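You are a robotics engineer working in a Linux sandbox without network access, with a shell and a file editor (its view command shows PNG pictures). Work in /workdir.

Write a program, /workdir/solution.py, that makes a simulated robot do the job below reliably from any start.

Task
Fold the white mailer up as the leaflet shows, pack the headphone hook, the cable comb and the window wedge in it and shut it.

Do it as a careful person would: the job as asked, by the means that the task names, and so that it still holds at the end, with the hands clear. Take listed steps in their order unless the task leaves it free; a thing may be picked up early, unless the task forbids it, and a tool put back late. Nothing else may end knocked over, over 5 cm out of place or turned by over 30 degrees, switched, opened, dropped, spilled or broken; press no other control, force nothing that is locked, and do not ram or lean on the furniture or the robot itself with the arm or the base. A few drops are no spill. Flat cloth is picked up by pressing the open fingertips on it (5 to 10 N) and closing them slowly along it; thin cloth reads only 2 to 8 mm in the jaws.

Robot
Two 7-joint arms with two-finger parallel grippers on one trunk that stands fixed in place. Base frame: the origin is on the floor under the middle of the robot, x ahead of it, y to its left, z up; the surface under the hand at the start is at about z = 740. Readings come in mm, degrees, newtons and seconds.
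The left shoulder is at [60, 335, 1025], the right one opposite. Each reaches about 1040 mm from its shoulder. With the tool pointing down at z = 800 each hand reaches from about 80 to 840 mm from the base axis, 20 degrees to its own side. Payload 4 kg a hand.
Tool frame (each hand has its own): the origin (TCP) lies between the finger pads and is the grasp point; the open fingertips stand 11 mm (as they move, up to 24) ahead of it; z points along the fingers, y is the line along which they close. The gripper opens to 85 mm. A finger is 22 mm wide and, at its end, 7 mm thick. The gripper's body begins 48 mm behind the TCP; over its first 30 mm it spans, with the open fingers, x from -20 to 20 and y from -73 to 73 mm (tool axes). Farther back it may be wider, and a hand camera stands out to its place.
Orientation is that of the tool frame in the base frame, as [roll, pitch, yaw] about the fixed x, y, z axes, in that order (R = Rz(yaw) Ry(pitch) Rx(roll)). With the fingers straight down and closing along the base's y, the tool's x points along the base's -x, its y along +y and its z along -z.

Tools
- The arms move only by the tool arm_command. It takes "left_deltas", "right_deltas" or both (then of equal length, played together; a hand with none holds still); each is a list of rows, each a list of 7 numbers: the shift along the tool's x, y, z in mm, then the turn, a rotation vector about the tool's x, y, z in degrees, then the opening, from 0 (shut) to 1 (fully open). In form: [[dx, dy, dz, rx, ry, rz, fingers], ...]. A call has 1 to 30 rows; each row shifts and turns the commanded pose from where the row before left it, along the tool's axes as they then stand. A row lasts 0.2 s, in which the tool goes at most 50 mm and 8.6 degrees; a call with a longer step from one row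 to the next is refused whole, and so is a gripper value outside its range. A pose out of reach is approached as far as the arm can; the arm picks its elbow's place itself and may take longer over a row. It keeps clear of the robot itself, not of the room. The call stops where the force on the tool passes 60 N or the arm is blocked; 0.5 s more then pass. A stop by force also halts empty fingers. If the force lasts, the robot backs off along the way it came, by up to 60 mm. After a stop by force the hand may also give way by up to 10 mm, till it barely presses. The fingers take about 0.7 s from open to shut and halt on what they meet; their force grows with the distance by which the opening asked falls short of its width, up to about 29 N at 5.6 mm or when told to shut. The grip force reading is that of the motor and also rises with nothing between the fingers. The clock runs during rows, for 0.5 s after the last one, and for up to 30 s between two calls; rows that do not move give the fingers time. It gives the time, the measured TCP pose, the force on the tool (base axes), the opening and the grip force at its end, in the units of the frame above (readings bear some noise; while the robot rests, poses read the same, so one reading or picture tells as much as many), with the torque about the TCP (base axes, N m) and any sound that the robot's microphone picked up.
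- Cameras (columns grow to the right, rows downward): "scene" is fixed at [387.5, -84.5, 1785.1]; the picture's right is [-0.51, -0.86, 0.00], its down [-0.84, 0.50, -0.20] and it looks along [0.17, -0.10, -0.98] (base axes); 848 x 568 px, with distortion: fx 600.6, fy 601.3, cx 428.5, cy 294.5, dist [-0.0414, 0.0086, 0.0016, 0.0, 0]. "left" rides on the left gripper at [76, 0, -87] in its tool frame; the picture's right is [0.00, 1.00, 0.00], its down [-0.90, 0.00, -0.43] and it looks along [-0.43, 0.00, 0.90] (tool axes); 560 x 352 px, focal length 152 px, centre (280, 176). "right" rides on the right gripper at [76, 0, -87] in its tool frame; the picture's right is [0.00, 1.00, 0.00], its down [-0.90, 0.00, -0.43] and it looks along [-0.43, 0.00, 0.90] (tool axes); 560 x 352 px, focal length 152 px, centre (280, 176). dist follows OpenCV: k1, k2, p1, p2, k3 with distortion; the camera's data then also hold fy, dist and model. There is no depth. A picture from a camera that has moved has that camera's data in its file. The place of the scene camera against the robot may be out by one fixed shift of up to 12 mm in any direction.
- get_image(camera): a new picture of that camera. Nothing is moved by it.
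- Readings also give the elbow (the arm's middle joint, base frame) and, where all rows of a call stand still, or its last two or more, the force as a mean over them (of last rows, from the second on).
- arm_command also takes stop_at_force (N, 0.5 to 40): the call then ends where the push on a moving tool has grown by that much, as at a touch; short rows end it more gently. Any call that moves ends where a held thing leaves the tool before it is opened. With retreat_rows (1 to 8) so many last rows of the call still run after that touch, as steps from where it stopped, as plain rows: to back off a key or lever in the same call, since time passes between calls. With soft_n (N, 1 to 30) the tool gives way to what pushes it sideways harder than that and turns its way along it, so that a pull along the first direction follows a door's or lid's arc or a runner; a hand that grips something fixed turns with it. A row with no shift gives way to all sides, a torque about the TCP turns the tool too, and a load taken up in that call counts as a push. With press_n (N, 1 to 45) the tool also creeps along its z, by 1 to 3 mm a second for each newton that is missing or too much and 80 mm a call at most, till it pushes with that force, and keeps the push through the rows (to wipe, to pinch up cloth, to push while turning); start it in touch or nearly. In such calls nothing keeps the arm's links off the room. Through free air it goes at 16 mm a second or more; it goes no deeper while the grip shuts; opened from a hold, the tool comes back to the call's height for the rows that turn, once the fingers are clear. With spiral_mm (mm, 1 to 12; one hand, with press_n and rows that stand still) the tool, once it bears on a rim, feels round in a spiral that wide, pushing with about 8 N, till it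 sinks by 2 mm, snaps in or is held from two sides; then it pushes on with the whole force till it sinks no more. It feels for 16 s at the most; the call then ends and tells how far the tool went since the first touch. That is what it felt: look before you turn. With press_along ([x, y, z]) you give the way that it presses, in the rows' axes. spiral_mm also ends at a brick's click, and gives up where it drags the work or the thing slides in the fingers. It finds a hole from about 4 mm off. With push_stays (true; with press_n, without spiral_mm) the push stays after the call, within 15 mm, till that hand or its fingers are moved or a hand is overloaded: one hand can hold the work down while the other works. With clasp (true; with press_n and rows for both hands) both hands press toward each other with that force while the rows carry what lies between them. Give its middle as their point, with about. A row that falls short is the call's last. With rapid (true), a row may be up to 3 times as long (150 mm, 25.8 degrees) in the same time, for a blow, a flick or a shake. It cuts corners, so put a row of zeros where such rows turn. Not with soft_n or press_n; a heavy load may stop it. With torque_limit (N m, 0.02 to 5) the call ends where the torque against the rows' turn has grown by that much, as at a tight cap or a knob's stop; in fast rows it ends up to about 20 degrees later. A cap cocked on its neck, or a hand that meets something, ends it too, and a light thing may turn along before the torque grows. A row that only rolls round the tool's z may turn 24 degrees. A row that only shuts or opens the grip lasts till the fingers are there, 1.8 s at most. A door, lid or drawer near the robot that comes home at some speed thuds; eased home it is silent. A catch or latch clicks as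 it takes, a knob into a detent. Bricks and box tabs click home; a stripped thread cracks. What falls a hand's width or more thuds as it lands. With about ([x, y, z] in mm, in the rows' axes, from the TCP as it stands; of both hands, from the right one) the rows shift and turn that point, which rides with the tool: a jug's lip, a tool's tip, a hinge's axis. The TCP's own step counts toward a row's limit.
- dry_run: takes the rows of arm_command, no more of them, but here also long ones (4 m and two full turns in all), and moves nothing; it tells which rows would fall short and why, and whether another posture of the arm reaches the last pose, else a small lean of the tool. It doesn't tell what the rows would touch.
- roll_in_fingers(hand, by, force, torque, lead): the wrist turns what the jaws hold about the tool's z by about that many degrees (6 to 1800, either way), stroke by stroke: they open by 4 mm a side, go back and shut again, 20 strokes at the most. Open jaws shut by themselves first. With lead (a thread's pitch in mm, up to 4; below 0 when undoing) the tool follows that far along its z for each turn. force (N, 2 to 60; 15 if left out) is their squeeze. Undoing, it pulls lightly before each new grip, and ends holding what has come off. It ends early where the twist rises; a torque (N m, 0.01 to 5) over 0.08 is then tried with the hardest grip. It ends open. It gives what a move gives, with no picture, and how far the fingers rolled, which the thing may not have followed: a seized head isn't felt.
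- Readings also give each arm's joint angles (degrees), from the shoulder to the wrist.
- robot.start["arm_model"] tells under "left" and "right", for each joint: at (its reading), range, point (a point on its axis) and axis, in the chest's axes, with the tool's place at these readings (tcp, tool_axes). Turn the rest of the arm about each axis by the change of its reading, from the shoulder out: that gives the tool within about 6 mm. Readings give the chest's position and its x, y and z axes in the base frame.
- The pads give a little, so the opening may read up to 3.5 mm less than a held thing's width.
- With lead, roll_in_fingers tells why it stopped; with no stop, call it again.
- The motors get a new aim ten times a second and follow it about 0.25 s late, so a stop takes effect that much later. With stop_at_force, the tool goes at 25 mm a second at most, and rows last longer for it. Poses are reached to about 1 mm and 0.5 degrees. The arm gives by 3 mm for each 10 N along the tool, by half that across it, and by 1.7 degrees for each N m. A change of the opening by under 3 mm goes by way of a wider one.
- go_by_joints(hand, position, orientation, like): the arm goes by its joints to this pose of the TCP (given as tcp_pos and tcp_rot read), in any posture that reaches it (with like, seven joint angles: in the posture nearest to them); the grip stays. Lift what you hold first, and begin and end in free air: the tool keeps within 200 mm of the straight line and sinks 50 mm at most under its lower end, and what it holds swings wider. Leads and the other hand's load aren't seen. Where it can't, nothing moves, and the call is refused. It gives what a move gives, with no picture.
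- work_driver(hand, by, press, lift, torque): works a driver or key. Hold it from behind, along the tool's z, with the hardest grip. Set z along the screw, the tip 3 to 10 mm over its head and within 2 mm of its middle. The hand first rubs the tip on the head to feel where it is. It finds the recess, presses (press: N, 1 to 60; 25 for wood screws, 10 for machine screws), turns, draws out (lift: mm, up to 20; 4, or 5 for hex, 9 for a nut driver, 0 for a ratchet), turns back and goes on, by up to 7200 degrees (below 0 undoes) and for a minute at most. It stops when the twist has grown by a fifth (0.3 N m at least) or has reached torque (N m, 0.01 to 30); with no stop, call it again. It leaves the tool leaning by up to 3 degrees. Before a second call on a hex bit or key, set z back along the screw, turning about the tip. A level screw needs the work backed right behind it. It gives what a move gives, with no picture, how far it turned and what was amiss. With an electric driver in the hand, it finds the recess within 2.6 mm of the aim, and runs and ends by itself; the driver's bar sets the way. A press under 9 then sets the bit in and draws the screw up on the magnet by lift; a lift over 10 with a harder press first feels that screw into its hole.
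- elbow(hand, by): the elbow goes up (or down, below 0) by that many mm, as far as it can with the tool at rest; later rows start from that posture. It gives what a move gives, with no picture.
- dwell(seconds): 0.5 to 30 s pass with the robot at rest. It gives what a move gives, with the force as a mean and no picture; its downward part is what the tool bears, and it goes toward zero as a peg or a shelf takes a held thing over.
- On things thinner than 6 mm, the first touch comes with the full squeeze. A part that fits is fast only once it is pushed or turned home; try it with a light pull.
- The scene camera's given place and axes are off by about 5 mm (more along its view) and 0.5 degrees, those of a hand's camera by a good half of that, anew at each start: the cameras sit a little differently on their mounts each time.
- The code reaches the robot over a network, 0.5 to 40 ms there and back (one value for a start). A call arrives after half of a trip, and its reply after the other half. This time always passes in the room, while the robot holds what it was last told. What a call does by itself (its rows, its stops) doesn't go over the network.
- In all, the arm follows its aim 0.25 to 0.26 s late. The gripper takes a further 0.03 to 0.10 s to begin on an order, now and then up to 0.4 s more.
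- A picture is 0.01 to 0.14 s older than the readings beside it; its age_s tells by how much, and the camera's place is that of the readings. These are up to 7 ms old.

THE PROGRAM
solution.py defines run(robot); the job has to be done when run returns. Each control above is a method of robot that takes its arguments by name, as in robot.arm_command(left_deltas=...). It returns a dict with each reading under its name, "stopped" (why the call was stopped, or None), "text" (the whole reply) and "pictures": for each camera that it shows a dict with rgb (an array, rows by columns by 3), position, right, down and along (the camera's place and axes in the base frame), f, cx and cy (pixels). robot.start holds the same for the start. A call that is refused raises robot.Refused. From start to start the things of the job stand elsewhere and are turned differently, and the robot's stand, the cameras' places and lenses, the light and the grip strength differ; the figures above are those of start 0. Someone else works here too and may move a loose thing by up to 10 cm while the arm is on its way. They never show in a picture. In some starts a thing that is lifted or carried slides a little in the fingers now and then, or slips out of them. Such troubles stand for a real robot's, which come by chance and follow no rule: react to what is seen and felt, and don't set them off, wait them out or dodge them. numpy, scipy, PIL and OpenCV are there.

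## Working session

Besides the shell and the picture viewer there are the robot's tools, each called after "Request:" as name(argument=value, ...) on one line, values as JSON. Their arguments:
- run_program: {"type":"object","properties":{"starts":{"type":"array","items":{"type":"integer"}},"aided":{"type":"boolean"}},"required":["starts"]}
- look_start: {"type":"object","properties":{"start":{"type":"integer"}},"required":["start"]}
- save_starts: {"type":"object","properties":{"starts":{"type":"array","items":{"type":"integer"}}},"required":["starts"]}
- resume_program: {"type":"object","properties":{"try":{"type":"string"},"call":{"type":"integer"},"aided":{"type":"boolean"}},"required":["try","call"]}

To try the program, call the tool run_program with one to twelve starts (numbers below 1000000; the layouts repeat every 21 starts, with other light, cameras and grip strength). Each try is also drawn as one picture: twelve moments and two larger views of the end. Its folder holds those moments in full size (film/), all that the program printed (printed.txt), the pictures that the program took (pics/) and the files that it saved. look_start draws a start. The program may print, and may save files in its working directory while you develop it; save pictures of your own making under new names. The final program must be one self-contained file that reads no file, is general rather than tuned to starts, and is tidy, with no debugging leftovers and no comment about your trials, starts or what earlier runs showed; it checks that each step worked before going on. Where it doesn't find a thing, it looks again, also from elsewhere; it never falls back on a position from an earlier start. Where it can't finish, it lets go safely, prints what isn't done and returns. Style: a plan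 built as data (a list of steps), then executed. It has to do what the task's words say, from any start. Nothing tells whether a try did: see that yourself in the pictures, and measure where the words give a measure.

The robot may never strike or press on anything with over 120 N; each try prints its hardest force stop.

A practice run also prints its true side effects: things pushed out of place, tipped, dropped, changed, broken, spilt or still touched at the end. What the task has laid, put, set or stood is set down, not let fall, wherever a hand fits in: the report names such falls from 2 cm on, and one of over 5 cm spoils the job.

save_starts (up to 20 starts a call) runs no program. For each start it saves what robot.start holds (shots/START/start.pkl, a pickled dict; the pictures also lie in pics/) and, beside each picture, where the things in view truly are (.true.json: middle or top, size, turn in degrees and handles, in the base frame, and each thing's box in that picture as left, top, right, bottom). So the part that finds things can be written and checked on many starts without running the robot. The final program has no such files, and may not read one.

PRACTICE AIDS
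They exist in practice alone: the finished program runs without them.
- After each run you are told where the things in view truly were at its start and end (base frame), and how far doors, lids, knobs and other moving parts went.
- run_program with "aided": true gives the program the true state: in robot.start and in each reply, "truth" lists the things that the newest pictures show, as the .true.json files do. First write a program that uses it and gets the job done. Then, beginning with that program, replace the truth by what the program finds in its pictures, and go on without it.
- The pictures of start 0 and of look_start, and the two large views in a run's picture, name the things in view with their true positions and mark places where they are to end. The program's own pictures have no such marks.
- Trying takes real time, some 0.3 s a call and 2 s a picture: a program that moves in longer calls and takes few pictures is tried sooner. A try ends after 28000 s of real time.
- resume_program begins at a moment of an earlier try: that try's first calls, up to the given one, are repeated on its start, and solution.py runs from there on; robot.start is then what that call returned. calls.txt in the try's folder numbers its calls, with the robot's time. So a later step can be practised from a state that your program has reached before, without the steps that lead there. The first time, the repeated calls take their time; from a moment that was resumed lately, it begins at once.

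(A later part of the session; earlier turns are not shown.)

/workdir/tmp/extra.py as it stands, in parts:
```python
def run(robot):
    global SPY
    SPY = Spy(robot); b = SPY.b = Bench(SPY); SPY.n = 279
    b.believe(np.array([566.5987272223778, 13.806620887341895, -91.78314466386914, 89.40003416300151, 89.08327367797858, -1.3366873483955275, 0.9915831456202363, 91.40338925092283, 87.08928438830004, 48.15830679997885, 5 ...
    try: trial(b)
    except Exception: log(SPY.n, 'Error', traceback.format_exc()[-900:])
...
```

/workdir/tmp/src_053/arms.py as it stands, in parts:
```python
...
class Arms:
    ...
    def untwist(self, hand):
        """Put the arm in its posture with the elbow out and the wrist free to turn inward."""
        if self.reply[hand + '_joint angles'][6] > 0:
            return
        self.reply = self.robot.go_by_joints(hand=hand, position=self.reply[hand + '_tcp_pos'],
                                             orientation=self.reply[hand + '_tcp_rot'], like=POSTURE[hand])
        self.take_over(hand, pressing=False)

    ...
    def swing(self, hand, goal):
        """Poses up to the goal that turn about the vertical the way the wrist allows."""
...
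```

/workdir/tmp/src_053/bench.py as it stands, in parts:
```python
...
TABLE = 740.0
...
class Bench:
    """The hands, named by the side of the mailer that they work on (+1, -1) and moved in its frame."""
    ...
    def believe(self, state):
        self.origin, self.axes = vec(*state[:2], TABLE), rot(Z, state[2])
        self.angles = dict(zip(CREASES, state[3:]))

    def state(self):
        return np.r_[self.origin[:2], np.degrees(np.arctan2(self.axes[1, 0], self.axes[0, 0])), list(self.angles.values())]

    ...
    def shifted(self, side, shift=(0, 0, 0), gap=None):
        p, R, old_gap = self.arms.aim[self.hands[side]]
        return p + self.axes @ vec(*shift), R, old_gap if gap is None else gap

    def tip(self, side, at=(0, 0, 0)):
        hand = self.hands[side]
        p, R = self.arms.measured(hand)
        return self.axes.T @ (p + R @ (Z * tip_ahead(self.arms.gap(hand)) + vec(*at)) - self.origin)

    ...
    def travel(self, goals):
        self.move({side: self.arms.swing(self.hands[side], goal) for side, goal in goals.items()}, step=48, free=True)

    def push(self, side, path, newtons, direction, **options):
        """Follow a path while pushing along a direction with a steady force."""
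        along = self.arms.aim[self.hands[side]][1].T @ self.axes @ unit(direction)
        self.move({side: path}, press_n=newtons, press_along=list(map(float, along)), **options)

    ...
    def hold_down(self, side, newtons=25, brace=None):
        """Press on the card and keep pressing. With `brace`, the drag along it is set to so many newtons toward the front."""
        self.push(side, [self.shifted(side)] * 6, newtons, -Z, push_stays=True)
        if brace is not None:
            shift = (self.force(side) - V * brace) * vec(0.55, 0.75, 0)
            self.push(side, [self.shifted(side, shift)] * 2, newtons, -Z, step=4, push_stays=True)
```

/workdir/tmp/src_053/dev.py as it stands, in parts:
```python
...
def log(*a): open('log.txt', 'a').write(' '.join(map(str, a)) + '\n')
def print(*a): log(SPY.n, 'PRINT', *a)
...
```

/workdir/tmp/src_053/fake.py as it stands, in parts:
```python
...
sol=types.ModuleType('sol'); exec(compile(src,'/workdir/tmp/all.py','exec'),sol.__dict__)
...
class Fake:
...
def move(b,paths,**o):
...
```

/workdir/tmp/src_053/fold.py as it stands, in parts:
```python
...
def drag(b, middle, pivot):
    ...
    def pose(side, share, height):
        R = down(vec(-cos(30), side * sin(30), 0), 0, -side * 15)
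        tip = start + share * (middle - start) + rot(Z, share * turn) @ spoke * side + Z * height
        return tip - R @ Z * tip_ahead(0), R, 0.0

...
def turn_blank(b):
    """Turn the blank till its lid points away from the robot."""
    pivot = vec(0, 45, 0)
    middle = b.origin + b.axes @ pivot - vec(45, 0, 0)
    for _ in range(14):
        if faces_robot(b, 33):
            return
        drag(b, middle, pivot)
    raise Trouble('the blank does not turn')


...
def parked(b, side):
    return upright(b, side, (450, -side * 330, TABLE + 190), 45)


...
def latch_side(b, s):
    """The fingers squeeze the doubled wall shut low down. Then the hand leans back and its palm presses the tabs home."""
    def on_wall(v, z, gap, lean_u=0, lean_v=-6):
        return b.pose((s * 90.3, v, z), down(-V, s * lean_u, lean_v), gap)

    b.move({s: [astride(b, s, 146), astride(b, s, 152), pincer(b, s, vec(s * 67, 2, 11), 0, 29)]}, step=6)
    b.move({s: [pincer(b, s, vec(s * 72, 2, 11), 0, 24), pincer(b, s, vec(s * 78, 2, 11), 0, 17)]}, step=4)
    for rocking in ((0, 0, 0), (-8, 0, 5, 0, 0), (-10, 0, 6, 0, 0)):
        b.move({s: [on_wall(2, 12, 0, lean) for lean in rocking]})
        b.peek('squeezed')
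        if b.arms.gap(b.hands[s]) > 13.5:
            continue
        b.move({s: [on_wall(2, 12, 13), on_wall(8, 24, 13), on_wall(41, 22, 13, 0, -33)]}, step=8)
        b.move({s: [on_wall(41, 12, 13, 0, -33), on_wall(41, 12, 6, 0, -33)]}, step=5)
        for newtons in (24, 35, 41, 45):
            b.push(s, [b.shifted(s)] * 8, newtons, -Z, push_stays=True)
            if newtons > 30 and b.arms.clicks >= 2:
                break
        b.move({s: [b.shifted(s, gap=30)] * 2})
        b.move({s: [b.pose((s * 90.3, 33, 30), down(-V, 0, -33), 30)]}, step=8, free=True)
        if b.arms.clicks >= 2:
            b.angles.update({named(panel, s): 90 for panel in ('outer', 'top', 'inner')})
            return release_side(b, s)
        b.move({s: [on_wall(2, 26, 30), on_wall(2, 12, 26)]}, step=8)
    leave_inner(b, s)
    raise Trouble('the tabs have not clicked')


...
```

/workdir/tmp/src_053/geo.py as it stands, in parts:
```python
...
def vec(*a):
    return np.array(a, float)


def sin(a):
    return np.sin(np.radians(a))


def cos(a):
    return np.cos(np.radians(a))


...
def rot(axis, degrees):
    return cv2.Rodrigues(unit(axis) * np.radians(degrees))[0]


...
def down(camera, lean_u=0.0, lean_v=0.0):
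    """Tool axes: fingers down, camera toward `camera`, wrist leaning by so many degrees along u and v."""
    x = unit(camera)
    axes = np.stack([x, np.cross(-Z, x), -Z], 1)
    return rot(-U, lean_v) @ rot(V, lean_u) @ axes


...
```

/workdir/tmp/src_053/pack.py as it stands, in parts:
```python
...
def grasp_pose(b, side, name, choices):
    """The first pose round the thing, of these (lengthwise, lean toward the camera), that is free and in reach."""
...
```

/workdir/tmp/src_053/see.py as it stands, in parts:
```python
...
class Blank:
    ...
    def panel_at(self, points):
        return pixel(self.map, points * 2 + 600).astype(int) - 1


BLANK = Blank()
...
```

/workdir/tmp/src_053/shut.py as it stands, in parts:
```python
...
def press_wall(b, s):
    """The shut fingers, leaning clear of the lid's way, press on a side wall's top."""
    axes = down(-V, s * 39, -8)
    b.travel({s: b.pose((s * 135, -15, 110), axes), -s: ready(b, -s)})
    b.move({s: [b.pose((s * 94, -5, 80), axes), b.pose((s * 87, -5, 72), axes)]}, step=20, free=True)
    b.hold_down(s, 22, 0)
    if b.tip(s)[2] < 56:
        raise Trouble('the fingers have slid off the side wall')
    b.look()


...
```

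```bash
cd /workdir/src; python3 - <<'EOF'
s=open('fold.py').read()
old="""            b.push(s, [b.shifted(s)] * 8, newtons, -Z, push_stays=True)
"""
new=old+"""            if newtons > 30 and b.arms.clicks < 2:
                b.move({s: [b.shifted(s, gap=12)] * 2})
                b.move({s: [b.shifted(s, gap=6)] * 2})
"""
assert s.count(old)==1
s=s.replace(old,new)
old='''    """The fingers squeeze the doubled wall shut low down. Then the hand leans back and its palm presses the tabs home."""
'''
new='''    """The fingers squeeze the doubled wall shut low down. Then the hand leans back and its palm presses the tabs home.
    Till they click, the grip is eased now and then, since its friction takes up part of the push."""
'''
assert s.count(old)==1
s=s.replace(old,new); open('fold.py','w').write(s)
s=open('shut.py').read()
old="""    b.hold_down(s, 22, 0)
"""
new="""    b.move({s: [b.shifted(s, U * (s * 86.3 - b.tip(s)[0]))]})
"""+old
assert s.count(old)==1
s=s.replace(old,new); open('shut.py','w').write(s)
EOF
cat fake.py; cat ts.py
```

```text
"""offline stand-in: runs solution.py's motions on the arm model; reports reach, joint margins, hand/arm clearance"""
import sys,json,pickle,importlib.util,os,copy
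os.environ['OMP_NUM_THREADS']='1'; os.environ['OPENBLAS_NUM_THREADS']='1'
from kin import *
import coll
from scipy.spatial import cKDTree
import types
src=''.join(open('/workdir/src/'+f).read() for f in 'geo.py see.py things.py arms.py bench.py fold.py pack.py shut.py main.py'.split())
open('/workdir/tmp/all.py','w').write(src)
sol=types.ModuleType('sol'); exec(compile(src,'/workdir/tmp/all.py','exec'),sol.__dict__)
def segd(a,b,c,d):
    P=np.linspace(a,b,12); Q=np.linspace(c,d,12); return np.linalg.norm(P[:,None]-Q[None],axis=-1).min()
def stack():
    f=sys._getframe(1); o=[]
    while f.f_back:
        if f.f_code.co_filename.endswith('all.py') and f.f_code.co_name not in('move','travel','push','hold_down','approach','run','carry_out','stand_back','<lambda>'): o.append(f)
        f=f.f_back
    return o
class Fake:
    Refused=sol.Trouble
    def __init__(s,i,hands=False):
        s.start=pickle.load(open(f'/workdir/shots/{i}/start.pkl','rb')); s.k={h:Kin(s.start,h) for h in sol.HANDS}; s.th={}
        for c in ['scene','left','right']:
            for t in json.load(open(f'/workdir/shots/{i}/pics/000_{c}.true.json'))['things']: s.th[t['name']]=t
        s.c={h:list(s.k[h].fk(s.k[h].q)[:2])+[85.] for h in s.k}; s.t=0; s.rep={}; s.hands=hands; s.held=None; s.out=[]
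        s.things={n:(sol.vec(*s.th[n]['centre']),sol.rot(sol.Z,s.th[n]['yaw']-10.5*('wedge' in n))) for n in sol.GRIPS}
        s.start.update(s.reply())
    def reply(s,stopped=None,text=''):
        r=dict(stopped=stopped,text=stopped or text,time_s=s.t)
        for h,(p,R,g) in s.c.items():
            r.update({h+'_tcp_pos':list(p),h+'_tcp_rot':list(Rot.from_matrix(R).as_euler('xyz',degrees=True)),h+'_gripper_width':max(g,26 if s.held and s.held[0]==h else 3),h+'_contact_force':[0,0,0],h+'_joint angles':list(s.k[h].q),h+'_grasp_force':0,h+'_elbow':list(s.k[h].fk(s.k[h].q)[2][3]),h+'_torque':[0,0,0]})
        return r
    def note(s,key,val,info=''):
        f=stack()[0]; d=s.rep.setdefault(f.f_code.co_name,{})
        if key not in d or val<d[key][0]: d[key]=(val,f'{info}@{f.f_lineno}')
    def arm_command(s,**kw):
        rows={h:kw[h+'_deltas'] for h in s.k if kw.get(h+'_deltas')}; n=len(next(iter(rows.values()))); stop=None; fn=stack()[0].f_code.co_name
        if kw.get('stop_at_force',9)<=4: n=max(1,int(n*(.85 if fn=='set_down' else .55))); stop='stopped in row: as much'
        for i in range(n):
            for h in rows:
                r=rows[h][i]; p,R,g=s.c[h]; p=p+R@r[:3]; R=R@Rot.from_rotvec(r[3:6],degrees=True).as_matrix(); s.c[h]=[p,R,r[6]*85]
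                assert np.linalg.norm(r[:3])<=50 and np.linalg.norm(r[3:6])<=8.6 and -1e-9<=r[6]<=1+1e-9,(fn,r)
                e=s.k[h].go(p,R); m=s.k[h].margin()
                s.note('short',-(e[0]+e[1]*3),h[0]); s.note('joint',m.min(),f'{h[0]}{m.argmin()+1}')
                if fn=='take' and r[6]==0 and not s.held:
                    nm=min(s.things,key=lambda k:np.linalg.norm(s.things[k][0]-p)); s.held=(h,nm,R.T@(s.things[nm][0]-p),R.T@s.things[nm][1])
                if s.held and s.held[0]==h and r[6]>.2:
                    ax=R@s.held[3]; s.things[s.held[1]]=(p+R@s.held[2],sol.rot(sol.Z,np.degrees(np.arctan2(ax[1,0],ax[0,0])))); s.out.append(f'{s.held[1].split()[1]}>{s.things[s.held[1]][0][:2].round()}'); s.held=None
            if i%3==0 or i==n-1:
                PL,PR=[s.k[h].fk(s.k[h].q)[2] for h in ('left','right')]
                s.note('arms',min(segd(PL[a],PL[a+2],PR[b],PR[b+2]) for a in (1,3) for b in (1,3))-100)
                s.note('low',min(PL[3,2],PL[5,2],PR[3,2],PR[5,2])-740-50)
        s.t+=n*.2+.5
        return s.reply(stop,'click click' if kw.get('press_n')==35 else '')
    def dry_run(s,**kw):
        (key,rows),=kw.items(); h=key[:-7]; k=copy.deepcopy(s.k[h]); p,R,g=s.c[h]
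        for r in rows:
            n=int(max(np.linalg.norm(r[:3])/50,np.linalg.norm(r[3:6])/9))+1; p0,R0=p,R
            for f in np.arange(1,n+1)/n:
                p=p0+R0@r[:3]*f; R=R0@Rot.from_rotvec(np.array(r[3:6])*f,degrees=True).as_matrix(); e=k.go(p,R)
                if e[0]+3*e[1]>2: return dict(text='fall short')
        return dict(text='')
    def elbow(s,hand,by):
        k=s.k[hand]; z=k.fk(k.q)[2][3,2]+by
        for i in range(60):
            x,Q,P,A=k.fk(k.q)
            if P[3,2]>z or k.margin().min()<3: break
            J=np.vstack([np.cross(A,x-P).T/300,A.T]); n=np.linalg.svd(J)[2][-1]; n*=np.sign(k.fk(k.q+n)[2][3,2]-P[3,2]); k.q=k.q+2*n; k.go(*s.c[hand][:2])
        return s.reply()
    def dwell(s,seconds): s.t+=seconds; return s.reply()
    def go_by_joints(s,hand,position,orientation,like):
        k=s.k[hand]; k.q=np.array(like,float); R=Rot.from_euler('xyz',orientation,degrees=True).as_matrix(); k.go(np.array(position),R,60); s.c[hand][:2]=np.array(position),R; return s.reply()
def look(b,changes=()):
    b.angles.update({k:v for k,v in dict(changes).items() if np.ndim(v)==0}); return 0
def fit_blank(b,*a):
    m=b.robot.th['white mailer']; b.believe(np.r_[m['centre'][:2],m['yaw'],np.zeros(16)])
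sol.Bench.look=look; sol.Bench.peek=lambda *a:None; sol.Bench.views=lambda b,c=():[b.robot]; sol.fit_blank=fit_blank
sol.find_thing=lambda v,name,near:v[0].things[name]; sol.Eyes.try_places=lambda e,v,st,*a:st
_move=sol.Bench.move
def move(b,paths,**o):
    f=b.robot
    if f.hands:
        fr=stack()[0]
        rows=b.arms.cut_into_rows({b.hands[k]:v for k,v in paths.items()},15); best=(99,''); pl=sol.placements(b.angles); hb=(99,''); n=len(next(iter(rows.values())))
        for i in range(n):
            C={}
            for h in sol.HANDS:
                p,R,g=rows[h][i] if h in rows else b.arms.aim[h]
                P,L=coll.hand(b.axes.T@(p+R[:,2]*tip_ahead(g)-b.origin),b.axes.T@R,g); C[h]=P,L=P[::2],L[::2]
                if h in rows and (o.get('free') or o.get('stop_at_force')==8 or fr.f_code.co_name=='pack') and i>=min(2,n-1):
                    for nm in sol.PANELS:
                        d=coll.panel_dist(P[P[:,2]<250],nm,pl) if (P[:,2]<250).any() else np.array([99]); j=d.argmin()
                        if d[j]<best[0]: best=(d[j],f'{h[0]}:{L[P[:,2]<250][j]}/{nm} {i}/{n}')
            d,j=cKDTree(C['left'][0]).query(C['right'][0],distance_upper_bound=40); k=d.argmin()
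            if d[k]<hb[0]: hb=(d[k],f"{C['left'][1][j[k]]}-{C['right'][1][k]} {i}/{n}")
        if best[0]<3 or hb[0]<18: print(f'   {fr.f_code.co_name}@{fr.f_lineno}',f'card {best[0]:.0f} {best[1]}' if best[0]<3 else '',f'HANDS {hb[0]:.0f} {hb[1]}' if hb[0]<18 else '')
    return _move(b,paths,**o)
sol.Bench.move=move
def one(i):
    f=Fake(i,hands=i==9 and 'C' in os.environ); sol.print=lambda *a:f.out.append(' '.join(map(str,a))[:70]) if 'is folded' not in a[0] else 0; sol.run(f); o=f'{i} t={f.t:.0f} '
    lim=dict(short=-1,joint=4,arms=20,hands=25,low=40)
    for fn,d in f.rep.items():
        x=[f'{k}={v:.0f}({w})' for k,(v,w) in d.items() if v<lim[k]]
        if x: o+=f' [{fn}: '+' '.join(x)+']'
    return o+' '+' '.join(f.out[:-3] if len(f.out)<7 else f.out).replace('.','')
if __name__=='__main__':
    from multiprocessing import Pool
    for o in Pool(2).imap(one,[int(a) for a in sys.argv[1:]] or range(21)): print(o,flush=True)
import os; os.environ['OMP_NUM_THREADS']='1'; os.environ['OPENBLAS_NUM_THREADS']='1'
import pickle,json,glob,time,sys
exec(open('/workdir/src/geo.py').read()); exec(open('/workdir/src/see.py').read())
np.set_printoptions(precision=1,suppress=True,linewidth=200); cv2.setNumThreads(1)
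def views_of(L,eyes,cams=None):
    r=dict(L['reply']); r['pictures']=L['pics']; return [View(c,r,eyes.mounts[c]) for c in L['pics'] if not cams or c in cams]
def draw(views,state,eyes,k=1):
    fr=panel_frames(state,eyes.height); ims=[]
    for v in views:
        im=v.rgb.copy(); im[~v.free]=im[~v.free]//2+np.uint8([0,0,90]); im=cv2.resize(im,None,fx=k,fy=k,interpolation=cv2.INTER_CUBIC)
        _,_,at,fc,sc=rim_in_sight(v,fr); fit,_=match_edges(v,at,fc,1+2.5*sc)
        for a,f in zip(at,fit): cv2.circle(im,np.rint((a+.5)*k-.5).astype(int),1,(0,255,0) if f>.3 else (255,0,0),-1)
        if v.name=='scene':
            c=np.rint(v.project(vec(*state[:2],800))*k).astype(int); x0=np.clip(c[0]-140*k,0,568*k); y0=np.clip(c[1]-100*k,0,392*k); im=cv2.resize(im[y0:y0+176*k,x0:x0+280*k],(560*k,352*k))
        ims.append(im)
    return np.hstack(ims)[...,::-1]
```

```bash
cd /workdir; python3 - <<'EOF'
import json,glob,numpy as np
np.set_printoptions(precision=0,suppress=True,linewidth=200)
for n in range(21):
    th={}
    for f in glob.glob(f'shots/{n}/pics/*.true.json')+glob.glob(f'shots/{n}/*.true.json'):
        t=json.load(open(f)); t=t.get('things',t) if isinstance(t,dict) else t
        for x in t: th[x['name']]=x
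    m=th['white mailer']; o=f"{n:2d} m {m['centre']} {m['yaw']:5.0f} "
    for k in ('headphone hook','cable comb','window wedge','leaflet'):
        o+=f" {k[:1]}{np.array(th[k]['centre'][:2])}" if k in th else f' {k[:1]} none'
    print(o,[k for k in th if not k.startswith('white') and k not in ('headphone hook','cable comb','window wedge','leaflet')])
EOF
```

```text
 0 m [510.0, -74.0, 741.0]   -65  h[ 498. -472.] c[618. 187.] w[ 799. -292.] l none []
 1 m [551.0, 77.0, 741.0]   -78  h[ 447. -199.] c[655. 297.] w[ 651. -187.] l none []
 2 m [507.0, -36.0, 741.0]   -88  h[ 770. -282.] c[653. 182.] w[ 686. -258.] l none []
 3 m [442.0, -50.0, 741.0]   -81  h[ 517. -354.] c[777. 229.] w[ 733. -222.] l none []
 4 m [561.0, 2.0, 741.0]   -64  h[ 889. -206.] c[631. 307.] w[ 693. -263.] l none []
 5 m [557.0, -41.0, 741.0]   -62  h[ 557. -318.] c[747. 212.] w[ 684. -424.] l none []
 6 m [472.0, -72.0, 741.0]   -72  h[ 585. -369.] c[480. 174.] w[ 695. -216.] l none []
 7 m [556.0, -2.0, 741.0]  -102  h[ 588. -302.] c[584. 279.] w[ 688. -238.] l none []
 8 m [634.0, 8.0, 741.0]    74  h[ 572. -291.] c[572. 311.] w[ 713. -199.] l none []
 9 m [506.0, 53.0, 741.0]   -90  h[ 598. -248.] c[725. 258.] w[ 635. -130.] l none []
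10 m [498.0, -157.0, 741.0]   -75  h[ 715. -377.] c[672. 113.] w[ 787. -270.] l none []
11 m [584.0, -64.0, 741.0]   -64  h[ 798. -350.] c[782. 189.] w[ 802. -248.] l none []
12 m [428.0, -5.0, 741.0]   -81  h[ 621. -182.] c[664. 193.] w[ 427. -323.] l none []
13 m [495.0, 50.0, 741.0]  -108  h[ 774. -230.] c[756. 283.] w[ 570. -171.] l none []
14 m [574.0, -22.0, 741.0]   -93  h[ 887. -226.] c[852. 176.] w[ 709. -256.] l none []
15 m [564.0, -50.0, 741.0]   -69  h[ 837. -325.] c[806. 175.] w[ 775. -232.] l none []
16 m [553.0, 5.0, 741.0]   -92  h[ 752. -206.] c[785. 262.] w[ 653. -333.] l none []
17 m [576.0, -19.0, 741.0]  -107  h[ 632. -395.] c[601. 286.] w[ 856. -304.] l none []
18 m [492.0, 4.0, 741.0]   -85  h[ 601. -299.] c[636. 273.] w[ 779. -191.] l none []
19 m [447.0, 56.0, 741.0]   -86  h[ 611. -168.] c[625. 294.] w[ 744. -267.] l none []
20 m [552.0, -50.0, 741.0]   -63  h[ 721. -305.] c[716. 305.] w[ 765. -163.] l none []
```

```bash
cd /workdir/src; nproc; cat > fake2.py <<'EOF'
from fake import *
def layout(seed):
    r=np.random.default_rng(seed); f=Fake(int(r.integers(21)))
    yaw=r.uniform(-120,-60) if r.random()<.75 else r.uniform(60,120)
    x,y=(r.uniform(420,610),r.uniform(-165,110)) if yaw<0 else (r.uniform(540,700),r.uniform(-100,100))
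    f.th['white mailer']=dict(centre=[x,y,741],yaw=yaw); R=sol.rot(sol.Z,yaw); rim=np.c_[sol.BLANK.rim,0*sol.BLANK.panel]@R.T+[x,y,0]; put=[]
    for n in sol.GRIPS:
        s=1 if 'comb' in n else -1
        while 1:
            p=np.array([r.uniform(420,910),s*r.uniform(100,480),748.])
            d=np.linalg.norm(rim[:,:2]-p[:2],axis=1).min(); fl=(p-[x,y,0])@R
            if 50<d<230 and sol.BLANK.panel_at(fl[None,:2])[0]<0 and all(np.linalg.norm(p-q)>95 for q in put) and np.hypot(*p[:2])<950: break
        put.append(p); f.things[n]=(p,sol.rot(sol.Z,r.uniform(0,360)))
    return f,f'm({x:.0f},{y:.0f},{yaw:.0f}) '+' '.join(f'({p[0]:.0f},{p[1]:.0f})' for p in put)
def two(seed):
    f,o=layout(seed); said=[]; sol.print=lambda *a:said.append(' '.join(map(str,a))[:60]) if 'is folded' not in a[0] else 0
    try: sol.run(f)
    except Exception as e: said.append('EXC '+repr(e)[:80])
    lim=dict(short=-2,arms=10,low=30); x=''
    for fn,d in f.rep.items():
        y=[f'{k}={v:.0f}({w})' for k,(v,w) in d.items() if k in lim and v<lim[k]]
        if y: x+=f' [{fn}: '+' '.join(y)+']'
    return f'{seed} {o}{x} {sorted(set(said))}' if x or said else f'{seed} ok'
if __name__=='__main__':
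    from multiprocessing import Pool
    for o in Pool(2).imap(two,range(int(sys.argv[1]),int(sys.argv[2]))): print(o,flush=True)
EOF
time timeout 560 python3 -u fake2.py 0 40 2>&1 | cut -c1-330 | tee ../tmp/mc1.txt | grep -v ' ok$'; wc -l ../tmp/mc1.txt
```

```text
2
0 m(423,59,-118) (777,-307) (820,101) (436,-377) [lift_back: short=-11(r@940)] []
7 m(576,-40,107) (848,-102) (545,269) (691,-478) [fold_tuck: short=-176(r@1467)] []
21 m(437,8,-77) (751,-175) (906,180) (587,-268) [clear_away: short=-330(l@1360)] [lift_front: short=-319(l@811)] [touch_down: short=-155(l@710)] [fold_front: short=-145(l@851)] [grip_front: short=-104(l@864)] [lift_back: short=-248(l@936)] []
23 m(442,15,-112) (838,-177) (771,279) (643,-215) [lift_back: short=-6(r@940)] []
40 ../tmp/mc1.txt
real	1m10.602s
user	2m17.149s
sys	0m0.214s
```

```bash
cd /workdir/src; timeout 570 python3 -u fake2.py 40 300 2>&1 | cut -c1-260 > ../tmp/mc2.txt; wc -l ../tmp/mc2.txt; grep -v ' ok$' ../tmp/mc2.txt; sed -n '940p;1360p;1467p' ../tmp/all.py
```

```text
260 ../tmp/mc2.txt
50 m(696,-53,93) (550,-475) (581,148) (603,-368) [drag: short=-228(l@780)] [fold_back: short=-36(r@969)] []
59 m(600,-63,67) (897,-139) (629,368) (668,-405) [lift_front: arms=-48(@828)] [touch_down: arms=-23(@710)] [fold_front: arms=-40(@854)] [fold_tuck: short=-176(r@1467)] []
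60 m(608,72,-117) (906,-249) (698,396) (700,-299) [lift_front: arms=1(@829)] [fold_front: arms=9(@854)] []
61 m(653,-13,100) (884,-173) (747,330) (865,-292) [lift_front: arms=8(@829)] [fold_front: arms=1(@854)] []
68 m(640,95,100) (678,-333) (500,385) (687,-218) [lift_front: arms=-38(@829)] [touch_down: arms=-10(@710)] [fold_front: arms=-41(@854)] []
82 m(697,-18,73) (880,-185) (887,155) (596,-428) [fold_back: short=-7(r@969)] []
84 m(681,-55,105) (780,-347) (526,246) (628,-392) [drag: short=-23(l@780)] []
126 m(697,-75,64) (470,-410) (680,148) (775,-280) [fold_back: short=-4(r@969)] []
132 m(681,67,105) (719,-305) (895,211) (894,-179) [lift_front: arms=-5(@829)] [touch_down: arms=7(@710)] [fold_front: arms=-15(@854)] []
147 m(628,55,98) (761,-252) (451,463) (864,-118) [lift_front: arms=2(@829)] [fold_front: arms=-1(@854)] [fold_tuck: short=-180(r@1467)] []
155 m(643,-51,82) (844,-233) (620,395) (504,-256) [fold_front: arms=8(@854)] []
170 m(694,-63,112) (897,-111) (743,356) (709,-410) [drag: short=-330(l@780)] [lift_front: short=-35(r@829)] [fold_front: short=-38(r@854)] [grip_front: short=-10(r@864)] []
182 m(477,52,-91) (562,-317) (897,292) (672,-298) [lift_front: arms=-73(@828)] [touch_down: arms=-44(@710)] [fold_front: arms=-79(@853)] []
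192 m(438,100,-119) (739,-202) (794,187) (468,-232) [lift_back: short=-5(r@940)] []
199 m(445,-14,-115) (909,-198) (828,183) (828,-324) [lift_back: short=-5(r@940)] []
200 m(454,-7,-118) (690,-300) (450,241) (865,-300) [lift_back: short=-8(r@940)] []
208 m(524,90,-108) (883,-203) (714,446) (462,-341) [fold_tuck: short=-179(r@1467)] []
209 m(422,-127,-79) (783,-388) (474,231) (883,-118) ['Not done: get the window wedge out of the way; turn the blan', 'get the window wedge out of the way: the window wedge is out']
227 m(491,70,-110) (896,-148) (606,444) (578,-239) [fold_tuck: short=-179(r@1467)] []
243 m(688,-42,110) (793,-380) (760,277) (576,-450) [drag: short=-33(l@780)] []
245 m(442,-32,-113) (662,-424) (788,159) (441,-344) [lift_back: short=-14(r@940)] []
246 m(557,46,-73) (895,-149) (906,190) (452,-318) [fold_tuck: short=-179(r@1467)] []
255 m(530,-1,-73) (744,-152) (524,328) (760,-271) [fold_tuck: short=-178(r@1467)] []
257 m(690,90,93) (443,-256) (881,307) (889,-263) [lift_front: arms=6(@828)] [fold_front: arms=1(@854)] []
273 m(680,94,100) (826,-254) (532,373) (618,-290) [lift_front: arms=-28(@829)] [touch_down: arms=-9(@710)] [fold_front: arms=-45(@854)] []
    b.move({1: [under_lid(b, a, 6) for a in span(20, up_to, 8)]})
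        b.travel({-side: parked(b, -side)})
    b.travel({s: on_tuck(b, s, lid, first, 56, 110)})
```

```bash
cd /workdir; python3 - <<'EOF'
import glob,pickle,numpy as np,re
np.set_printoptions(precision=0,suppress=True,linewidth=200)
for d in sorted(glob.glob('runs/04[89]_*')+glob.glob('runs/05[23]_*')):
    L=open(d+'/log.txt').read()
    n=int(re.search(r'(\d+) LOOK lift_front',L).group(1)); r=pickle.load(open(f'{d}/look{n:03d}.pkl','rb'))['reply']
    n=int(re.search(r'(\d+) LOOK fold_tuck',L).group(1)); q=pickle.load(open(f'{d}/look{n:03d}.pkl','rb'))['reply']
    print(d[5:].replace('start',''),int(d.split('start')[1])%21,'front',np.array(r['left_elbow']),np.array(r['right_elbow']),'| ready',np.array(q['left_joint angles']),np.array(q['right_joint angles']))
s=pickle.load(open('shots/0/start.pkl','rb')); print([j['range'] for j in s['arm_model']['right']['joints']] if 'joints' in s['arm_model']['right'] else s['arm_model']['right'].keys())
EOF
```

```text
048_10 10 front [ 314.   96. 1261.] [ 394. -423. 1263.] | ready [-30.  27. -51. 109.  14.  40. 112.] [-43.  36. -68. 108.  30.  46. 102.]
048_13 13 front [ 367.  237. 1299.] [ 328. -163. 1298.] | ready [-36.  28. -54. 109.  14.  41. 116.] [-21.  22. -36. 110.   0.  39. 124.]
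048_17 17 front [ 402.  204. 1229.] [ 430. -292. 1226.] | ready [-32.  26. -50. 111.  11.  39. 115.] [-41.  33. -64. 110.  25.  43. 105.]
048_4 4 front [ 352.  195. 1295.] [ 422. -244. 1224.] | ready [-34.  28. -53. 108.  15.  41. 114.] [-38.  33. -63. 108.  27.  43. 101.]
049_21 0 front [ 316.  127. 1286.] [ 372. -231. 1287.] | ready [-28.  26. -48. 109.  11.  39. 113.] [-41.  36. -66. 106.  28.  46. 104.]
049_22 1 front [ 365.  252. 1302.] [ 397. -230. 1260.] | ready [-37.  26. -54. 111.  14.  40. 114.] [-18.  21. -31. 111.  -4.  38. 129.]
049_23 2 front [ 332.  192. 1316.] [ 375. -273. 1296.] | ready [-30.  30. -51. 104.  16.  43. 113.] [-40.  35. -64. 107.  29.  44. 100.]
049_24 3 front [ 320.  172. 1314.] [ 388. -336. 1290.] | ready [-30.  31. -51. 104.  16.  43. 112.] [-40.  36. -66. 106.  30.  46. 100.]
049_27 6 front [ 322.  148. 1300.] [ 376. -293. 1299.] | ready [-29.  31. -51. 103.  16.  44. 114.] [-41.  36. -68. 107.  32.  46.  95.]
049_29 8 front [ 362.  223. 1293.] [ 396. -229. 1258.] | ready [-34.  28. -53. 109.  15.  41. 113.] [-36.  33. -60. 107.  24.  44. 106.]
052_28 7 front [ 390.  208. 1257.] [ 392. -257. 1275.] | ready [-32.  28. -51. 108.  14.  41. 114.] [-42.  35. -69. 109.  31.  45.  98.]
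052_32 11 front [ 363.  153. 1258.] [ 432. -295. 1221.] | ready [-30.  29. -51. 107.  14.  42. 112.] [-42.  34. -65. 108.  28.  44. 102.]
052_33 12 front [ 297.  183. 1338.] [ 363. -268. 1310.] | ready [-30.  31. -51. 104.  16.  43. 113.] [-39.  35. -64. 106.  29.  45. 100.]
052_35 14 front [ 375.  235. 1287.] [ 417. -295. 1249.] | ready [-29.  30. -50. 104.  15.  43. 114.] [-41.  36. -67. 107.  31.  46.  99.]
052_36 15 front [ 422.  224. 1211.] [ 410. -266. 1243.] | ready [-33.  31. -56. 106.  20.  43. 109.] [-40.  34. -64. 108.  27.  44. 102.]
052_37 16 front [ 381.  212. 1274.] [ 391. -264. 1277.] | ready [-35.  32. -54. 105.  18.  44. 114.] [-21.  24. -36. 107.   2.  40. 122.]
053_101 17 front [ 402.  198. 1231.] [ 423. -286. 1233.] | ready [-30.  31. -51. 104.  16.  44. 114.] [-40.  34. -64. 108.  27.  43. 101.]
053_102 18 front [ 334.  218. 1326.] [ 364. -225. 1295.] | ready [-35.  29. -53. 108.  15.  42. 115.] [-38.  34. -65. 107.  29.  44.  99.]
053_103 19 front [ 342.  264. 1330.] [ 359. -210. 1297.] | ready [-30.  30. -53. 106.  18.  42. 107.] [-40.  37. -64. 103.  29.  48. 105.]
053_104 20 front [ 338.  147. 1281.] [ 434. -321. 1218.] | ready [-28.  27. -48. 108.  12.  40. 113.] [-40.  35. -64. 106.  27.  46. 106.]
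053_109 4 front [ 350.  188. 1296.] [ 412. -230. 1228.] | ready [-35.  29. -54. 108.  15.  41. 113.] [-39.  34. -64. 108.  28.  44. 101.]
053_110 5 front [ 349.  163. 1277.] [ 391. -202. 1250.] | ready [-30.  30. -51. 105.  16.  43. 113.] [-40.  36. -66. 106.  31.  46.  99.]
053_113 8 front [ 350.  201. 1304.] [ 412. -255. 1246.] | ready [-34.  32. -53. 104.  17.  43. 115.] [-18.  24. -32. 106.   0.  40. 125.]
053_114 9 front [ 362.  248. 1309.] [ 374. -218. 1282.] | ready [-34.  32. -53. 104.  17.  44. 116.] [-18.  22. -33. 108.  -0.  39. 123.]
053_115 10 front [ 310.   91. 1264.] [ 368. -319. 1310.] | ready [-29.  30. -50. 105.  14.  43. 114.] [-41.  36. -67. 107.  30.  45.  99.]
053_118 13 front [ 369.  239. 1298.] [ 339. -172. 1297.] | ready [-35.  30. -54. 106.  16.  43. 115.] [-16.  22. -28. 109.  -5.  39. 129.]
dict_keys(['at', 'range', 'point', 'axis', 'slides', 'tcp', 'tool_axes'])
```

```bash
cd /workdir/src; cat > t7.py <<'EOF'
from fake import *
f=Fake(9); b=sol.Bench(f); b.arms.untwist('right'); b.travel({1:sol.parked(b,1)})
for y in (-130,-220,-330):
    o=''
    for x in (800,830,860,890,920,950):
        ok=0
        for yaw in range(0,180,15):
            b.things['headphone hook']=(sol.vec(x,y,748),sol.rot(sol.Z,yaw))
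            ok+=sol.grasp_pose(b,1,'headphone hook',sol.ALL_GRIPS) is not None
        o+=f' {x}:{ok}/12'
    print(y,o,flush=True)
EOF
timeout 500 python3 t7.py; cat > t8.py <<'EOF'
from fake2 import *
for s in (245,23):
    f,o=layout(s); sol.print=lambda *a:0; sol.run(f); print(o,f.rep['lift_back'])
EOF
python3 t8.py; python3 -c "
import pickle;print(pickle.load(open('/workdir/shots/0/start.pkl','rb'))['arm_model']['right']['range'])"; grep -h -E "has moved|not under" ../runs/04[6-9]_*/log.txt ../runs/05*/log.txt | cut -c1-110
```

```text
m(442,-32,-113) (662,-424) (788,159) (441,-344) {'short': (np.float64(-14.158169372508599), 'r@940'), 'joint': (np.float64(0.0), 'r7@940'), 'arms': (np.float64(285.66852037541963), '@930'), 'low': (np.float64(123.04097334592018), '@933')}
m(442,15,-112) (838,-177) (771,279) (643,-215) {'short': (np.float64(-6.338658735765172), 'r@940'), 'joint': (np.float64(0.0), 'r7@940'), 'arms': (np.float64(285.6304594826941), '@930'), 'low': (np.float64(122.97107440705463), '@933')}
[[-175.0, 175.0], [-126.0, 126.0], [-175.0, 175.0], [2.0, 145.0], [-175.0, 175.0], [-117.0, 117.0], [-175.0, 175.0]]
41 PRINT get the cable comb out of the way: the cable comb has moved
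36 PRINT get the headphone hook out of the way: the headphone hook has moved
37 PRINT get the headphone hook out of the way: the headphone hook has moved
40 PRINT get the headphone hook out of the way: the headphone hook has moved
467 PRINT pack the headphone hook: the headphone hook has moved
355 PRINT pack the headphone hook: the headphone hook has movedTraceback (most recent call last):
  File "/workdir/src/t7.py", line 2, in <module>
    f=Fake(9); b=sol.Bench(f); b.arms.untwist('right'); b.travel({1:sol.parked(b,1)})
                                                        ~~~~~~~~^^^^^^^^^^^^^^^^^^^^^
  File "/workdir/tmp/all.py", line 697, in travel
    self.move({side: self.arms.swing(self.hands[side], goal) for side, goal in goals.items()}, step=48, free=True)
    ~~~~~~~~~^^^^^^^^^^^^^^^^^^^^^^^^^^^^^^^^^^^^^^^^^^^^^^^^^^^^^^^^^^^^^^^^^^^^^^^^^^^^^^^^^^^^^^^^^^^^^^^^^^^^^
  File "/workdir/src/fake.py", line 97, in move
    return _move(b,paths,**o)
  File "/workdir/tmp/all.py", line 694, in move
    return self.arms.move({self.hands[side]: path for side, path in paths.items()}, **options)
           ~~~~~~~~~~~~~~^^^^^^^^^^^^^^^^^^^^^^^^^^^^^^^^^^^^^^^^^^^^^^^^^^^^^^^^^^^^^^^^^^^^^
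  File "/workdir/tmp/all.py", line 547, in move
    self.reply = self.robot.arm_command(**{hand + '_deltas': self.deltas(hand, rows[hand][:30]) for hand in rows}, **options)
                 ~~~~~~~~~~~~~~~~~~~~~~^^^^^^^^^^^^^^^^^^^^^^^^^^^^^^^^^^^^^^^^^^^^^^^^^^^^^^^^^^^^^^^^^^^^^^^^^^^^^^^^^^^^^^
  File "/workdir/src/fake.py", line 37, in arm_command
    rows={h:kw[h+'_deltas'] for h in s.k if kw.get(h+'_deltas')}; n=len(next(iter(rows.values()))); stop=None; fn=stack()[0].f_code.co_name
                                                                                                                  ~~~~~~~^^^
IndexError: list index out of range
```

```bash
cd /workdir/src; sed -i '1a import fake,types\nfake.stack=lambda:[types.SimpleNamespace(f_code=types.SimpleNamespace(co_name="t"),f_lineno=0)]' t7.py; timeout 500 python3 t7.py; cd ..; grep -h -B8 -A6 "has moved" runs/049*/log.txt runs/052*/log.txt runs/048*/log.txt runs/047*/log.txt | grep -E "FIND|has moved" | cut -c1-110
```

```text
-130  800:12/12 830:12/12 860:12/12 890:12/12 920:10/12 950:10/12
-220  800:12/12 830:12/12 860:12/12 890:12/12 920:12/12 950:11/12
-330  800:12/12 830:12/12 860:12/12 890:12/12 920:12/12 950:10/12
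28 FIND window wedge [ 680.3 -255.   748. ] -119 up1 true [686.0, -258.0, 748.0] -109.0 0
31 FIND headphone hook [ 770.3 -281.7  748. ] 12 up1 true [770.0, -282.0, 748.0] 11.0 0
36 FIND headphone hook [ 758.5 -325.4  748. ] 6 up1 true [757.0, -329.0, 748.0] 5.0 0
37 PRINT get the headphone hook out of the way: the headphone hook has moved
46 FIND headphone hook [ 752.1 -350.1  748. ] 4 up1 true [752.0, -350.0, 748.0] 3.0 0
31 FIND window wedge [ 719.1 -203.7  748. ] 36 up1 true [713.0, -199.0, 748.0] 47.0 0
34 FIND headphone hook [ 573.3 -291.2  748. ] -46 up1 true [572.0, -291.0, 748.0] -46.0 0
39 FIND headphone hook [ 515.9 -269.1  748. ] -46 up1 true [511.0, -266.0, 748.0] -46.0 0
40 PRINT get the headphone hook out of the way: the headphone hook has moved
49 FIND headphone hook [ 504.7 -268.4  748. ] -48 up1 true [507.0, -264.0, 748.0] -46.0 0
461 FIND headphone hook [ 556.5 -383.4  748. ] -162 up-1 true [553.0, -389.0, 748.0] 0.0 0
466 FIND headphone hook [ 552.  -390.4  748. ] 0 up1 true [553.0, -389.0, 748.0] 0.0 0
467 PRINT pack the headphone hook: the headphone hook has moved
476 FIND headphone hook [ 555.1 -390.8  748. ] 0 up1 true [553.0, -389.0, 748.0] 0.0 0
349 FIND headphone hook [ 683.  -390.5  748. ] -0 up1 true [682.0, -390.0, 748.0] 0.0 0
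354 FIND headphone hook [ 660.3 -341.   748. ] 10 up1 true [660.0, -340.0, 748.0] 9.0 0
355 PRINT pack the headphone hook: the headphone hook has moved
365 FIND headphone hook [ 644.4 -306.8  748. ] 7 up1 true [644.0, -306.0, 748.0] 6.0 0
31 FIND headphone hook [ 715.2 -377.9  748. ] -25 up1 true [715.0, -377.0, 748.0] -25.0 0
35 FIND cable comb [672.4 112.7 748. ] 23 up-1 true [672.0, 113.0, 748.0] 21.0 0
40 FIND cable comb [702.6  90.  748. ] -160 up1 true [703.0, 88.0, 748.0] 21.0 0
41 PRINT get the cable comb out of the way: the cable comb has moved
50 FIND cable comb [723.2  71.2 748. ] 23 up-1 true [723.0, 72.0, 748.0] 22.0 0
27 FIND window wedge [ 718.4 -204.5  748. ] 34 up1 true [713.0, -199.0, 748.0] 47.0 0
30 FIND headphone hook [ 572.6 -292.   748. ] -46 up1 true [572.0, -291.0, 748.0] -46.0 0
35 FIND headphone hook [ 566.2 -340.2  748. ] -56 up1 true [565.0, -342.0, 748.0] -57.0 0
36 PRINT get the headphone hook out of the way: the headphone hook has moved
45 FIND headphone hook [ 558.7 -387.1  748. ] -58 up1 true [558.0, -387.0, 748.0] -57.0 0
```

```bash
cd /workdir/src; python3 - <<'EOF'
s=open('fold.py').read()
old="        R = down(vec(-cos(30), side * sin(30), 0), 0, -side * 15)\n"
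new="        R = down(vec(-cos(30), side * sin(30), 0), np.interp(start[0], [610, 710], [0, -20]), -side * 15)\n"
assert s.count(old)==1; s=s.replace(old,new)
old="    middle = b.origin + b.axes @ pivot - vec(45, 0, 0)\n"
new="    middle = np.clip(b.origin + b.axes @ pivot - vec(45, 0, 0), (480, -40, TABLE), (560, 40, TABLE))\n"
assert s.count(old)==1; s=s.replace(old,new); open('fold.py','w').write(s)
EOF
sed -i 's/r.random()<.75/r.random()<float(os.environ.get("P",.75))/; s/r.uniform(540,700)/r.uniform(560,755)/' fake2.py; P=0 timeout 560 python3 -u fake2.py 300 380 2>&1 | cut -c1-220 > ../tmp/mc3.txt; grep -c ' ok$' ../tmp/mc3.txt;  grep -v ' ok$' ../tmp/mc3.txt
```

```text
44
301 m(741,77,81) (440,-105) (566,303) (503,-259) [lift_back: short=-621(r@943)] [fold_back: short=-507(r@969)] []
304 m(682,-58,83) (423,-229) (649,250) (530,-458) [lift_front: arms=-14(@829)] [touch_down: arms=-1(@710)] [fold_front: arms=-28(@851)] []
306 m(728,94,69) (430,-105) (532,459) (504,-233) [lift_back: short=-497(r@943)] [fold_back: short=-452(r@969)] []
307 m(736,-54,99) (479,-323) (542,108) (881,-313) [lift_front: arms=6(@829)] [touch_down: arms=10(@710)] [fold_front: arms=-4(@851)] [grip_front: short=-178(l@864)] [lift_back: short=-503(r@933)] [fold_back: short=-610(r
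310 m(693,-49,100) (541,-267) (549,286) (602,-458) [lift_front: arms=10(@829)] [fold_front: arms=3(@851)] []
311 m(697,-73,98) (810,-476) (510,131) (893,-214) [fold_back: short=-6(r@969)] []
313 m(638,22,107) (718,-394) (564,303) (893,-193) [lift_front: arms=9(@829)] [fold_front: arms=7(@854)] []
315 m(704,98,79) (767,-133) (530,399) (839,-208) [fold_back: short=-130(r@969)] []
317 m(718,-70,119) (570,-437) (524,333) (624,-355) [lift_back: short=-434(r@933) low=26(@933)] [release_front: low=26(@874)] [fold_back: short=-388(r@969)] []
321 m(701,11,89) (861,-360) (890,246) (620,-439) [fold_back: short=-76(r@969)] []
323 m(705,-76,118) (623,-469) (478,139) (886,-328) [lift_back: short=-153(r@931)] [fold_back: short=-115(r@969)] []
325 m(684,-61,99) (469,-288) (601,302) (637,-377) [fold_front: arms=8(@851)] []
326 m(741,-12,112) (697,-232) (694,422) (615,-400) [fold_front: arms=8(@851)] [lift_back: short=-539(r@943)] [fold_back: short=-645(r@969)] []
328 m(690,63,106) (735,-275) (792,283) (576,-323) [lift_front: arms=-3(@829)] [touch_down: arms=6(@710)] [fold_front: arms=-13(@854)] []
329 m(753,-8,71) (769,-454) (604,299) (451,-251) [lift_back: short=-570(r@943) low=15(@933)] [release_front: low=15(@874)] [fold_back: short=-680(r@969)] []
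330 m(614,71,109) (521,-167) (662,440) (590,-374) [lift_front: arms=-12(@829)] [touch_down: arms=6(@710)] [fold_front: arms=-5(@854)] []
332 m(688,-45,78) (570,-479) (659,383) (485,-319) [fold_front: arms=5(@851)] []
333 m(717,94,93) (455,-225) (709,377) (757,-185) [lift_front: arms=-9(@828)] [touch_down: arms=-2(@710)] [fold_front: arms=-20(@851)] [lift_back: short=-446(r@933)] [fold_back: short=-352(r@969)] []
337 m(739,24,107) (440,-264) (523,359) (798,-402) [lift_front: arms=-9(@829)] [touch_down: arms=-1(@710)] [fold_front: arms=-24(@851)] [lift_back: short=-525(r@933)] [fold_back: short=-634(r@969)] []
338 m(678,73,89) (749,-250) (441,288) (854,-146) [fold_tuck: short=-179(r@1467)] []
339 m(727,-62,116) (579,-418) (618,194) (543,-318) [lift_back: short=-475(r@933)] [fold_back: short=-543(r@969)] []
340 m(690,94,107) (618,-313) (715,448) (599,-210) [lift_front: arms=-6(@829)] [touch_down: arms=7(@710)] [fold_front: arms=-17(@854)] []
341 m(739,-86,88) (565,-372) (671,283) (851,-292) [fold_front: arms=3(@851)] [grip_front: short=-48(l@866)] [slide: short=-48(l@904)] [lift_back: short=-570(r@933) low=-80(@933)] [release_front: low=-80(@874)] [fold_back
344 m(631,86,118) (901,-264) (631,362) (544,-241) [lift_front: arms=3(@829)] [fold_front: arms=8(@854)] []
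345 m(596,52,108) (902,-111) (784,106) (543,-271) [lift_front: arms=-1(@828)] [fold_tuck: short=-179(r@1467)] []
347 m(597,81,104) (834,-234) (569,475) (755,-288) [lift_front: arms=7(@825)] []
350 m(690,47,92) (774,-252) (782,444) (539,-228) [lift_front: arms=4(@828)] [touch_down: arms=9(@710)] [fold_front: arms=2(@854)] []
352 m(688,87,107) (573,-179) (566,460) (462,-214) [lift_front: arms=-14(@829)] [touch_down: arms=-2(@710)] [fold_front: arms=-27(@854)] []
353 m(704,94,104) (469,-104) (876,124) (880,-241) [lift_front: arms=-18(@829)] [touch_down: arms=-5(@710)] [fold_front: arms=-32(@854)] [fold_back: short=-165(r@969)] []
354 m(747,69,72) (778,-305) (859,400) (545,-198) [lift_back: short=-653(r@943)] [fold_back: short=-748(r@969)] []
356 m(613,-19,98) (808,-374) (791,103) (451,-402) [lift_front: arms=8(@829)] [fold_front: arms=3(@854)] []
357 m(755,-78,68) (520,-210) (750,365) (431,-278) [lift_front: arms=5(@829)] [touch_down: arms=10(@710)] [fold_front: arms=-5(@851)] [grip_front: short=-409(l@866)] [slide: short=-412(l@904)] [lift_back: short=-583(r@933
359 m(746,63,85) (826,-201) (813,434) (511,-216) [lift_back: short=-598(r@943)] [fold_back: short=-687(r@969)] []
365 m(600,33,98) (452,-371) (851,288) (761,-239) [lift_front: arms=6(@829)] [fold_front: arms=9(@854)] []
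367 m(668,98,105) (666,-309) (501,324) (816,-208) [lift_front: arms=-18(@829)] [touch_down: arms=3(@710)] [fold_front: arms=-30(@854)] []
374 m(747,15,76) (898,-132) (541,397) (677,-327) [lift_back: short=-550(r@933) low=12(@933)] [release_front: low=12(@874)] [fold_back: short=-653(r@969)] []
```

```bash
cd /workdir/src; python3 - <<'EOF'
s=open('fake2.py').read()
s=s.replace("def two(seed):","""_drag=sol.drag
def drag(b,middle,pivot):
    st=b.state(); p=b.origin+b.axes@pivot; _drag(b,middle,pivot); t=(b.state()[2]-st[2]+180)%360-180; st[2]+=t*1.24
    st[:2]=(p+.62*(middle-p)-sol.rot(sol.Z,st[2])@pivot)[:2]; b.believe(st)
sol.drag=drag
def two(seed):""").replace("lim=dict(short=-2,arms=10,low=30)","lim=dict(short=-2,arms=-20,low=30)")
open('fake2.py','w').write(s)
EOF
P=0 timeout 560 python3 -u fake2.py 300 380 2>&1 | cut -c1-200 > ../tmp/mc3.txt; grep -c ' ok$' ../tmp/mc3.txt;  grep -v ' ok$' ../tmp/mc3.txt
```

```text
77
322 m(611,16,77) (659,-349) (818,353) (432,-289) [fold_tuck: short=-178(r@1467)] []
345 m(596,52,108) (902,-111) (784,106) (543,-271) [carry: short=-227(r@1300)] [set_down: short=-291(r@1332)] [grip_front: short=-27(r@865)] [slide: short=-24(r@904)] [release_front: short=-25(r@874)] 
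373 m(575,46,108) (794,-207) (762,347) (686,-238) [lift_back: short=-5(r@940)] []
```

```bash
cd /workdir/src; cat > t8.py <<'EOF'
from fake2 import *
np.set_printoptions(precision=0,suppress=True,linewidth=200)
_t=sol.Bench.travel
def travel(b,g):
    hit=sys._getframe(1).f_code.co_name=='fold_tuck'
    if hit: q=b.robot.k['right'].q.copy(); n=len(b.arms.swing('right',g[1]))
    _t(b,g)
    if hit: print(' ',n,b.state()[:3],q,'->',b.robot.k['right'].q)
sol.Bench.travel=travel
for s in (208,255,246,1,2,3,4):
    f,o=layout(s); sol.print=lambda *a:0; sol.run(f); print(s,f.rep['fold_tuck']['short'][0].round(),f.rep['fold_tuck']['joint'])
EOF
python3 t8.py; cat kin.py | sed -n 12,33p
```

```text
  6 [556.  15. -90.] [ 55.  29.  69. 114. 128. -59.  -5.] -> [  12.   57.   47.   73.   90. -112. -175.]
208 -179.0 (np.float64(0.0), 'r7@1467')
  6 [556.  -1. -90.] [ 56.  32.  75. 114. 124. -64.   1.] -> [  10.   57.   47.   72.   90. -113. -175.]
255 -178.0 (np.float64(0.0), 'r7@1467')
  6 [556.  15. -90.] [ 55.  28.  67. 114. 128. -59.  -6.] -> [  12.   57.   47.   73.   90. -112. -175.]
246 -179.0 (np.float64(0.0), 'r7@1467')
  6 [556. -15. -90.] [-34.  24. -48. 111.   7.  40. 122.] -> [-18.  52.  -9.  70. -55.  85. -63.]
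1 -0.0 (np.float64(28.808750924211964), 'r4@1477')
  6 [556.   0. -90.] [-21.  21. -33. 112.  -3.  39. 130.] -> [-12.  51.  -1.  71. -61.  88. -60.]
2 -0.0 (np.float64(27.49370698289117), 'r4@1477')
  6 [556. -15. -90.] [-34.  24. -48. 111.   8.  40. 121.] -> [-18.  52. -10.  70. -55.  85. -63.]
3 -0.0 (np.float64(28.76262771301812), 'r4@1477')
  6 [556.   2. -90.] [-34.  26. -53. 111.  13.  40. 114.] -> [-19.  51. -14.  71. -53.  82. -64.]
4 -0.0 (np.float64(28.093229665135397), 'r4@1477')
        return R@s.tcp+t,R@s.R,np.array(P),np.array(A)
    def go(s,p,R,it=12):
        for _ in range(it):
            x,Q,P,A=s.fk(s.q); e=np.r_[(p-x)/300,Rot.from_matrix(R@Q.T).as_rotvec()]
            if np.abs(e).max()<5e-4: break
            J=np.vstack([np.cross(A,x-P).T/300,A.T]); mid=s.rng.mean(1); half=np.diff(s.rng)[:,0]/2
            near=np.clip((np.abs(s.q-mid)-(half-15))/15,0,1)*np.sign(s.q-mid)
            Ji=J.T@np.linalg.inv(J@J.T+1e-4*np.eye(6)); dq=Ji@e-(np.eye(7)-Ji@J)@near*0.03
            dq*=min(1,0.2/np.abs(dq).max()); s.q=np.clip(s.q+np.degrees(dq),*s.rng.T)
        x,Q,P,A=s.fk(s.q); s.P=P
        return np.linalg.norm(p-x),np.degrees(Rot.from_matrix(R@Q.T).magnitude())
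    def margin(s):
        m=np.minimum(s.q-s.rng[:,0],s.rng[:,1]-s.q); m[3]=min(m[3],(s.q[3]-15)); return m
if __name__=='__main__':
    st=pickle.load(open('../shots/9/start.pkl','rb')); d=pickle.load(open('../runs/017_start9/look020.pkl','rb'))['reply']
    for h in ('left','right'):
        k=Kin(st,h); x,Q,P,A=k.fk(np.array(d[h+'_joint angles'])); print(x,d[h+'_tcp_pos'],Rot.from_matrix(Q).as_euler('xyz',degrees=True),d[h+'_tcp_rot'])
        p0,R0=k.fk(k.q)[:2]; p1=np.array(d[h+'_tcp_pos']); R1=Rot.from_euler('xyz',d[h+'_tcp_rot'],degrees=True).as_matrix()
        rv=Rot.from_matrix(R0.T@R1).as_rotvec()
        if h=='left': rv=rv*(1 if True else -1)
        for f in np.linspace(0,1,30): e=k.go(p0+f*(p1-p0),R0@Rot.from_rotvec(f*rv).as_matrix())
        print(e,k.q.round(0),d[h+'_joint angles'])
```

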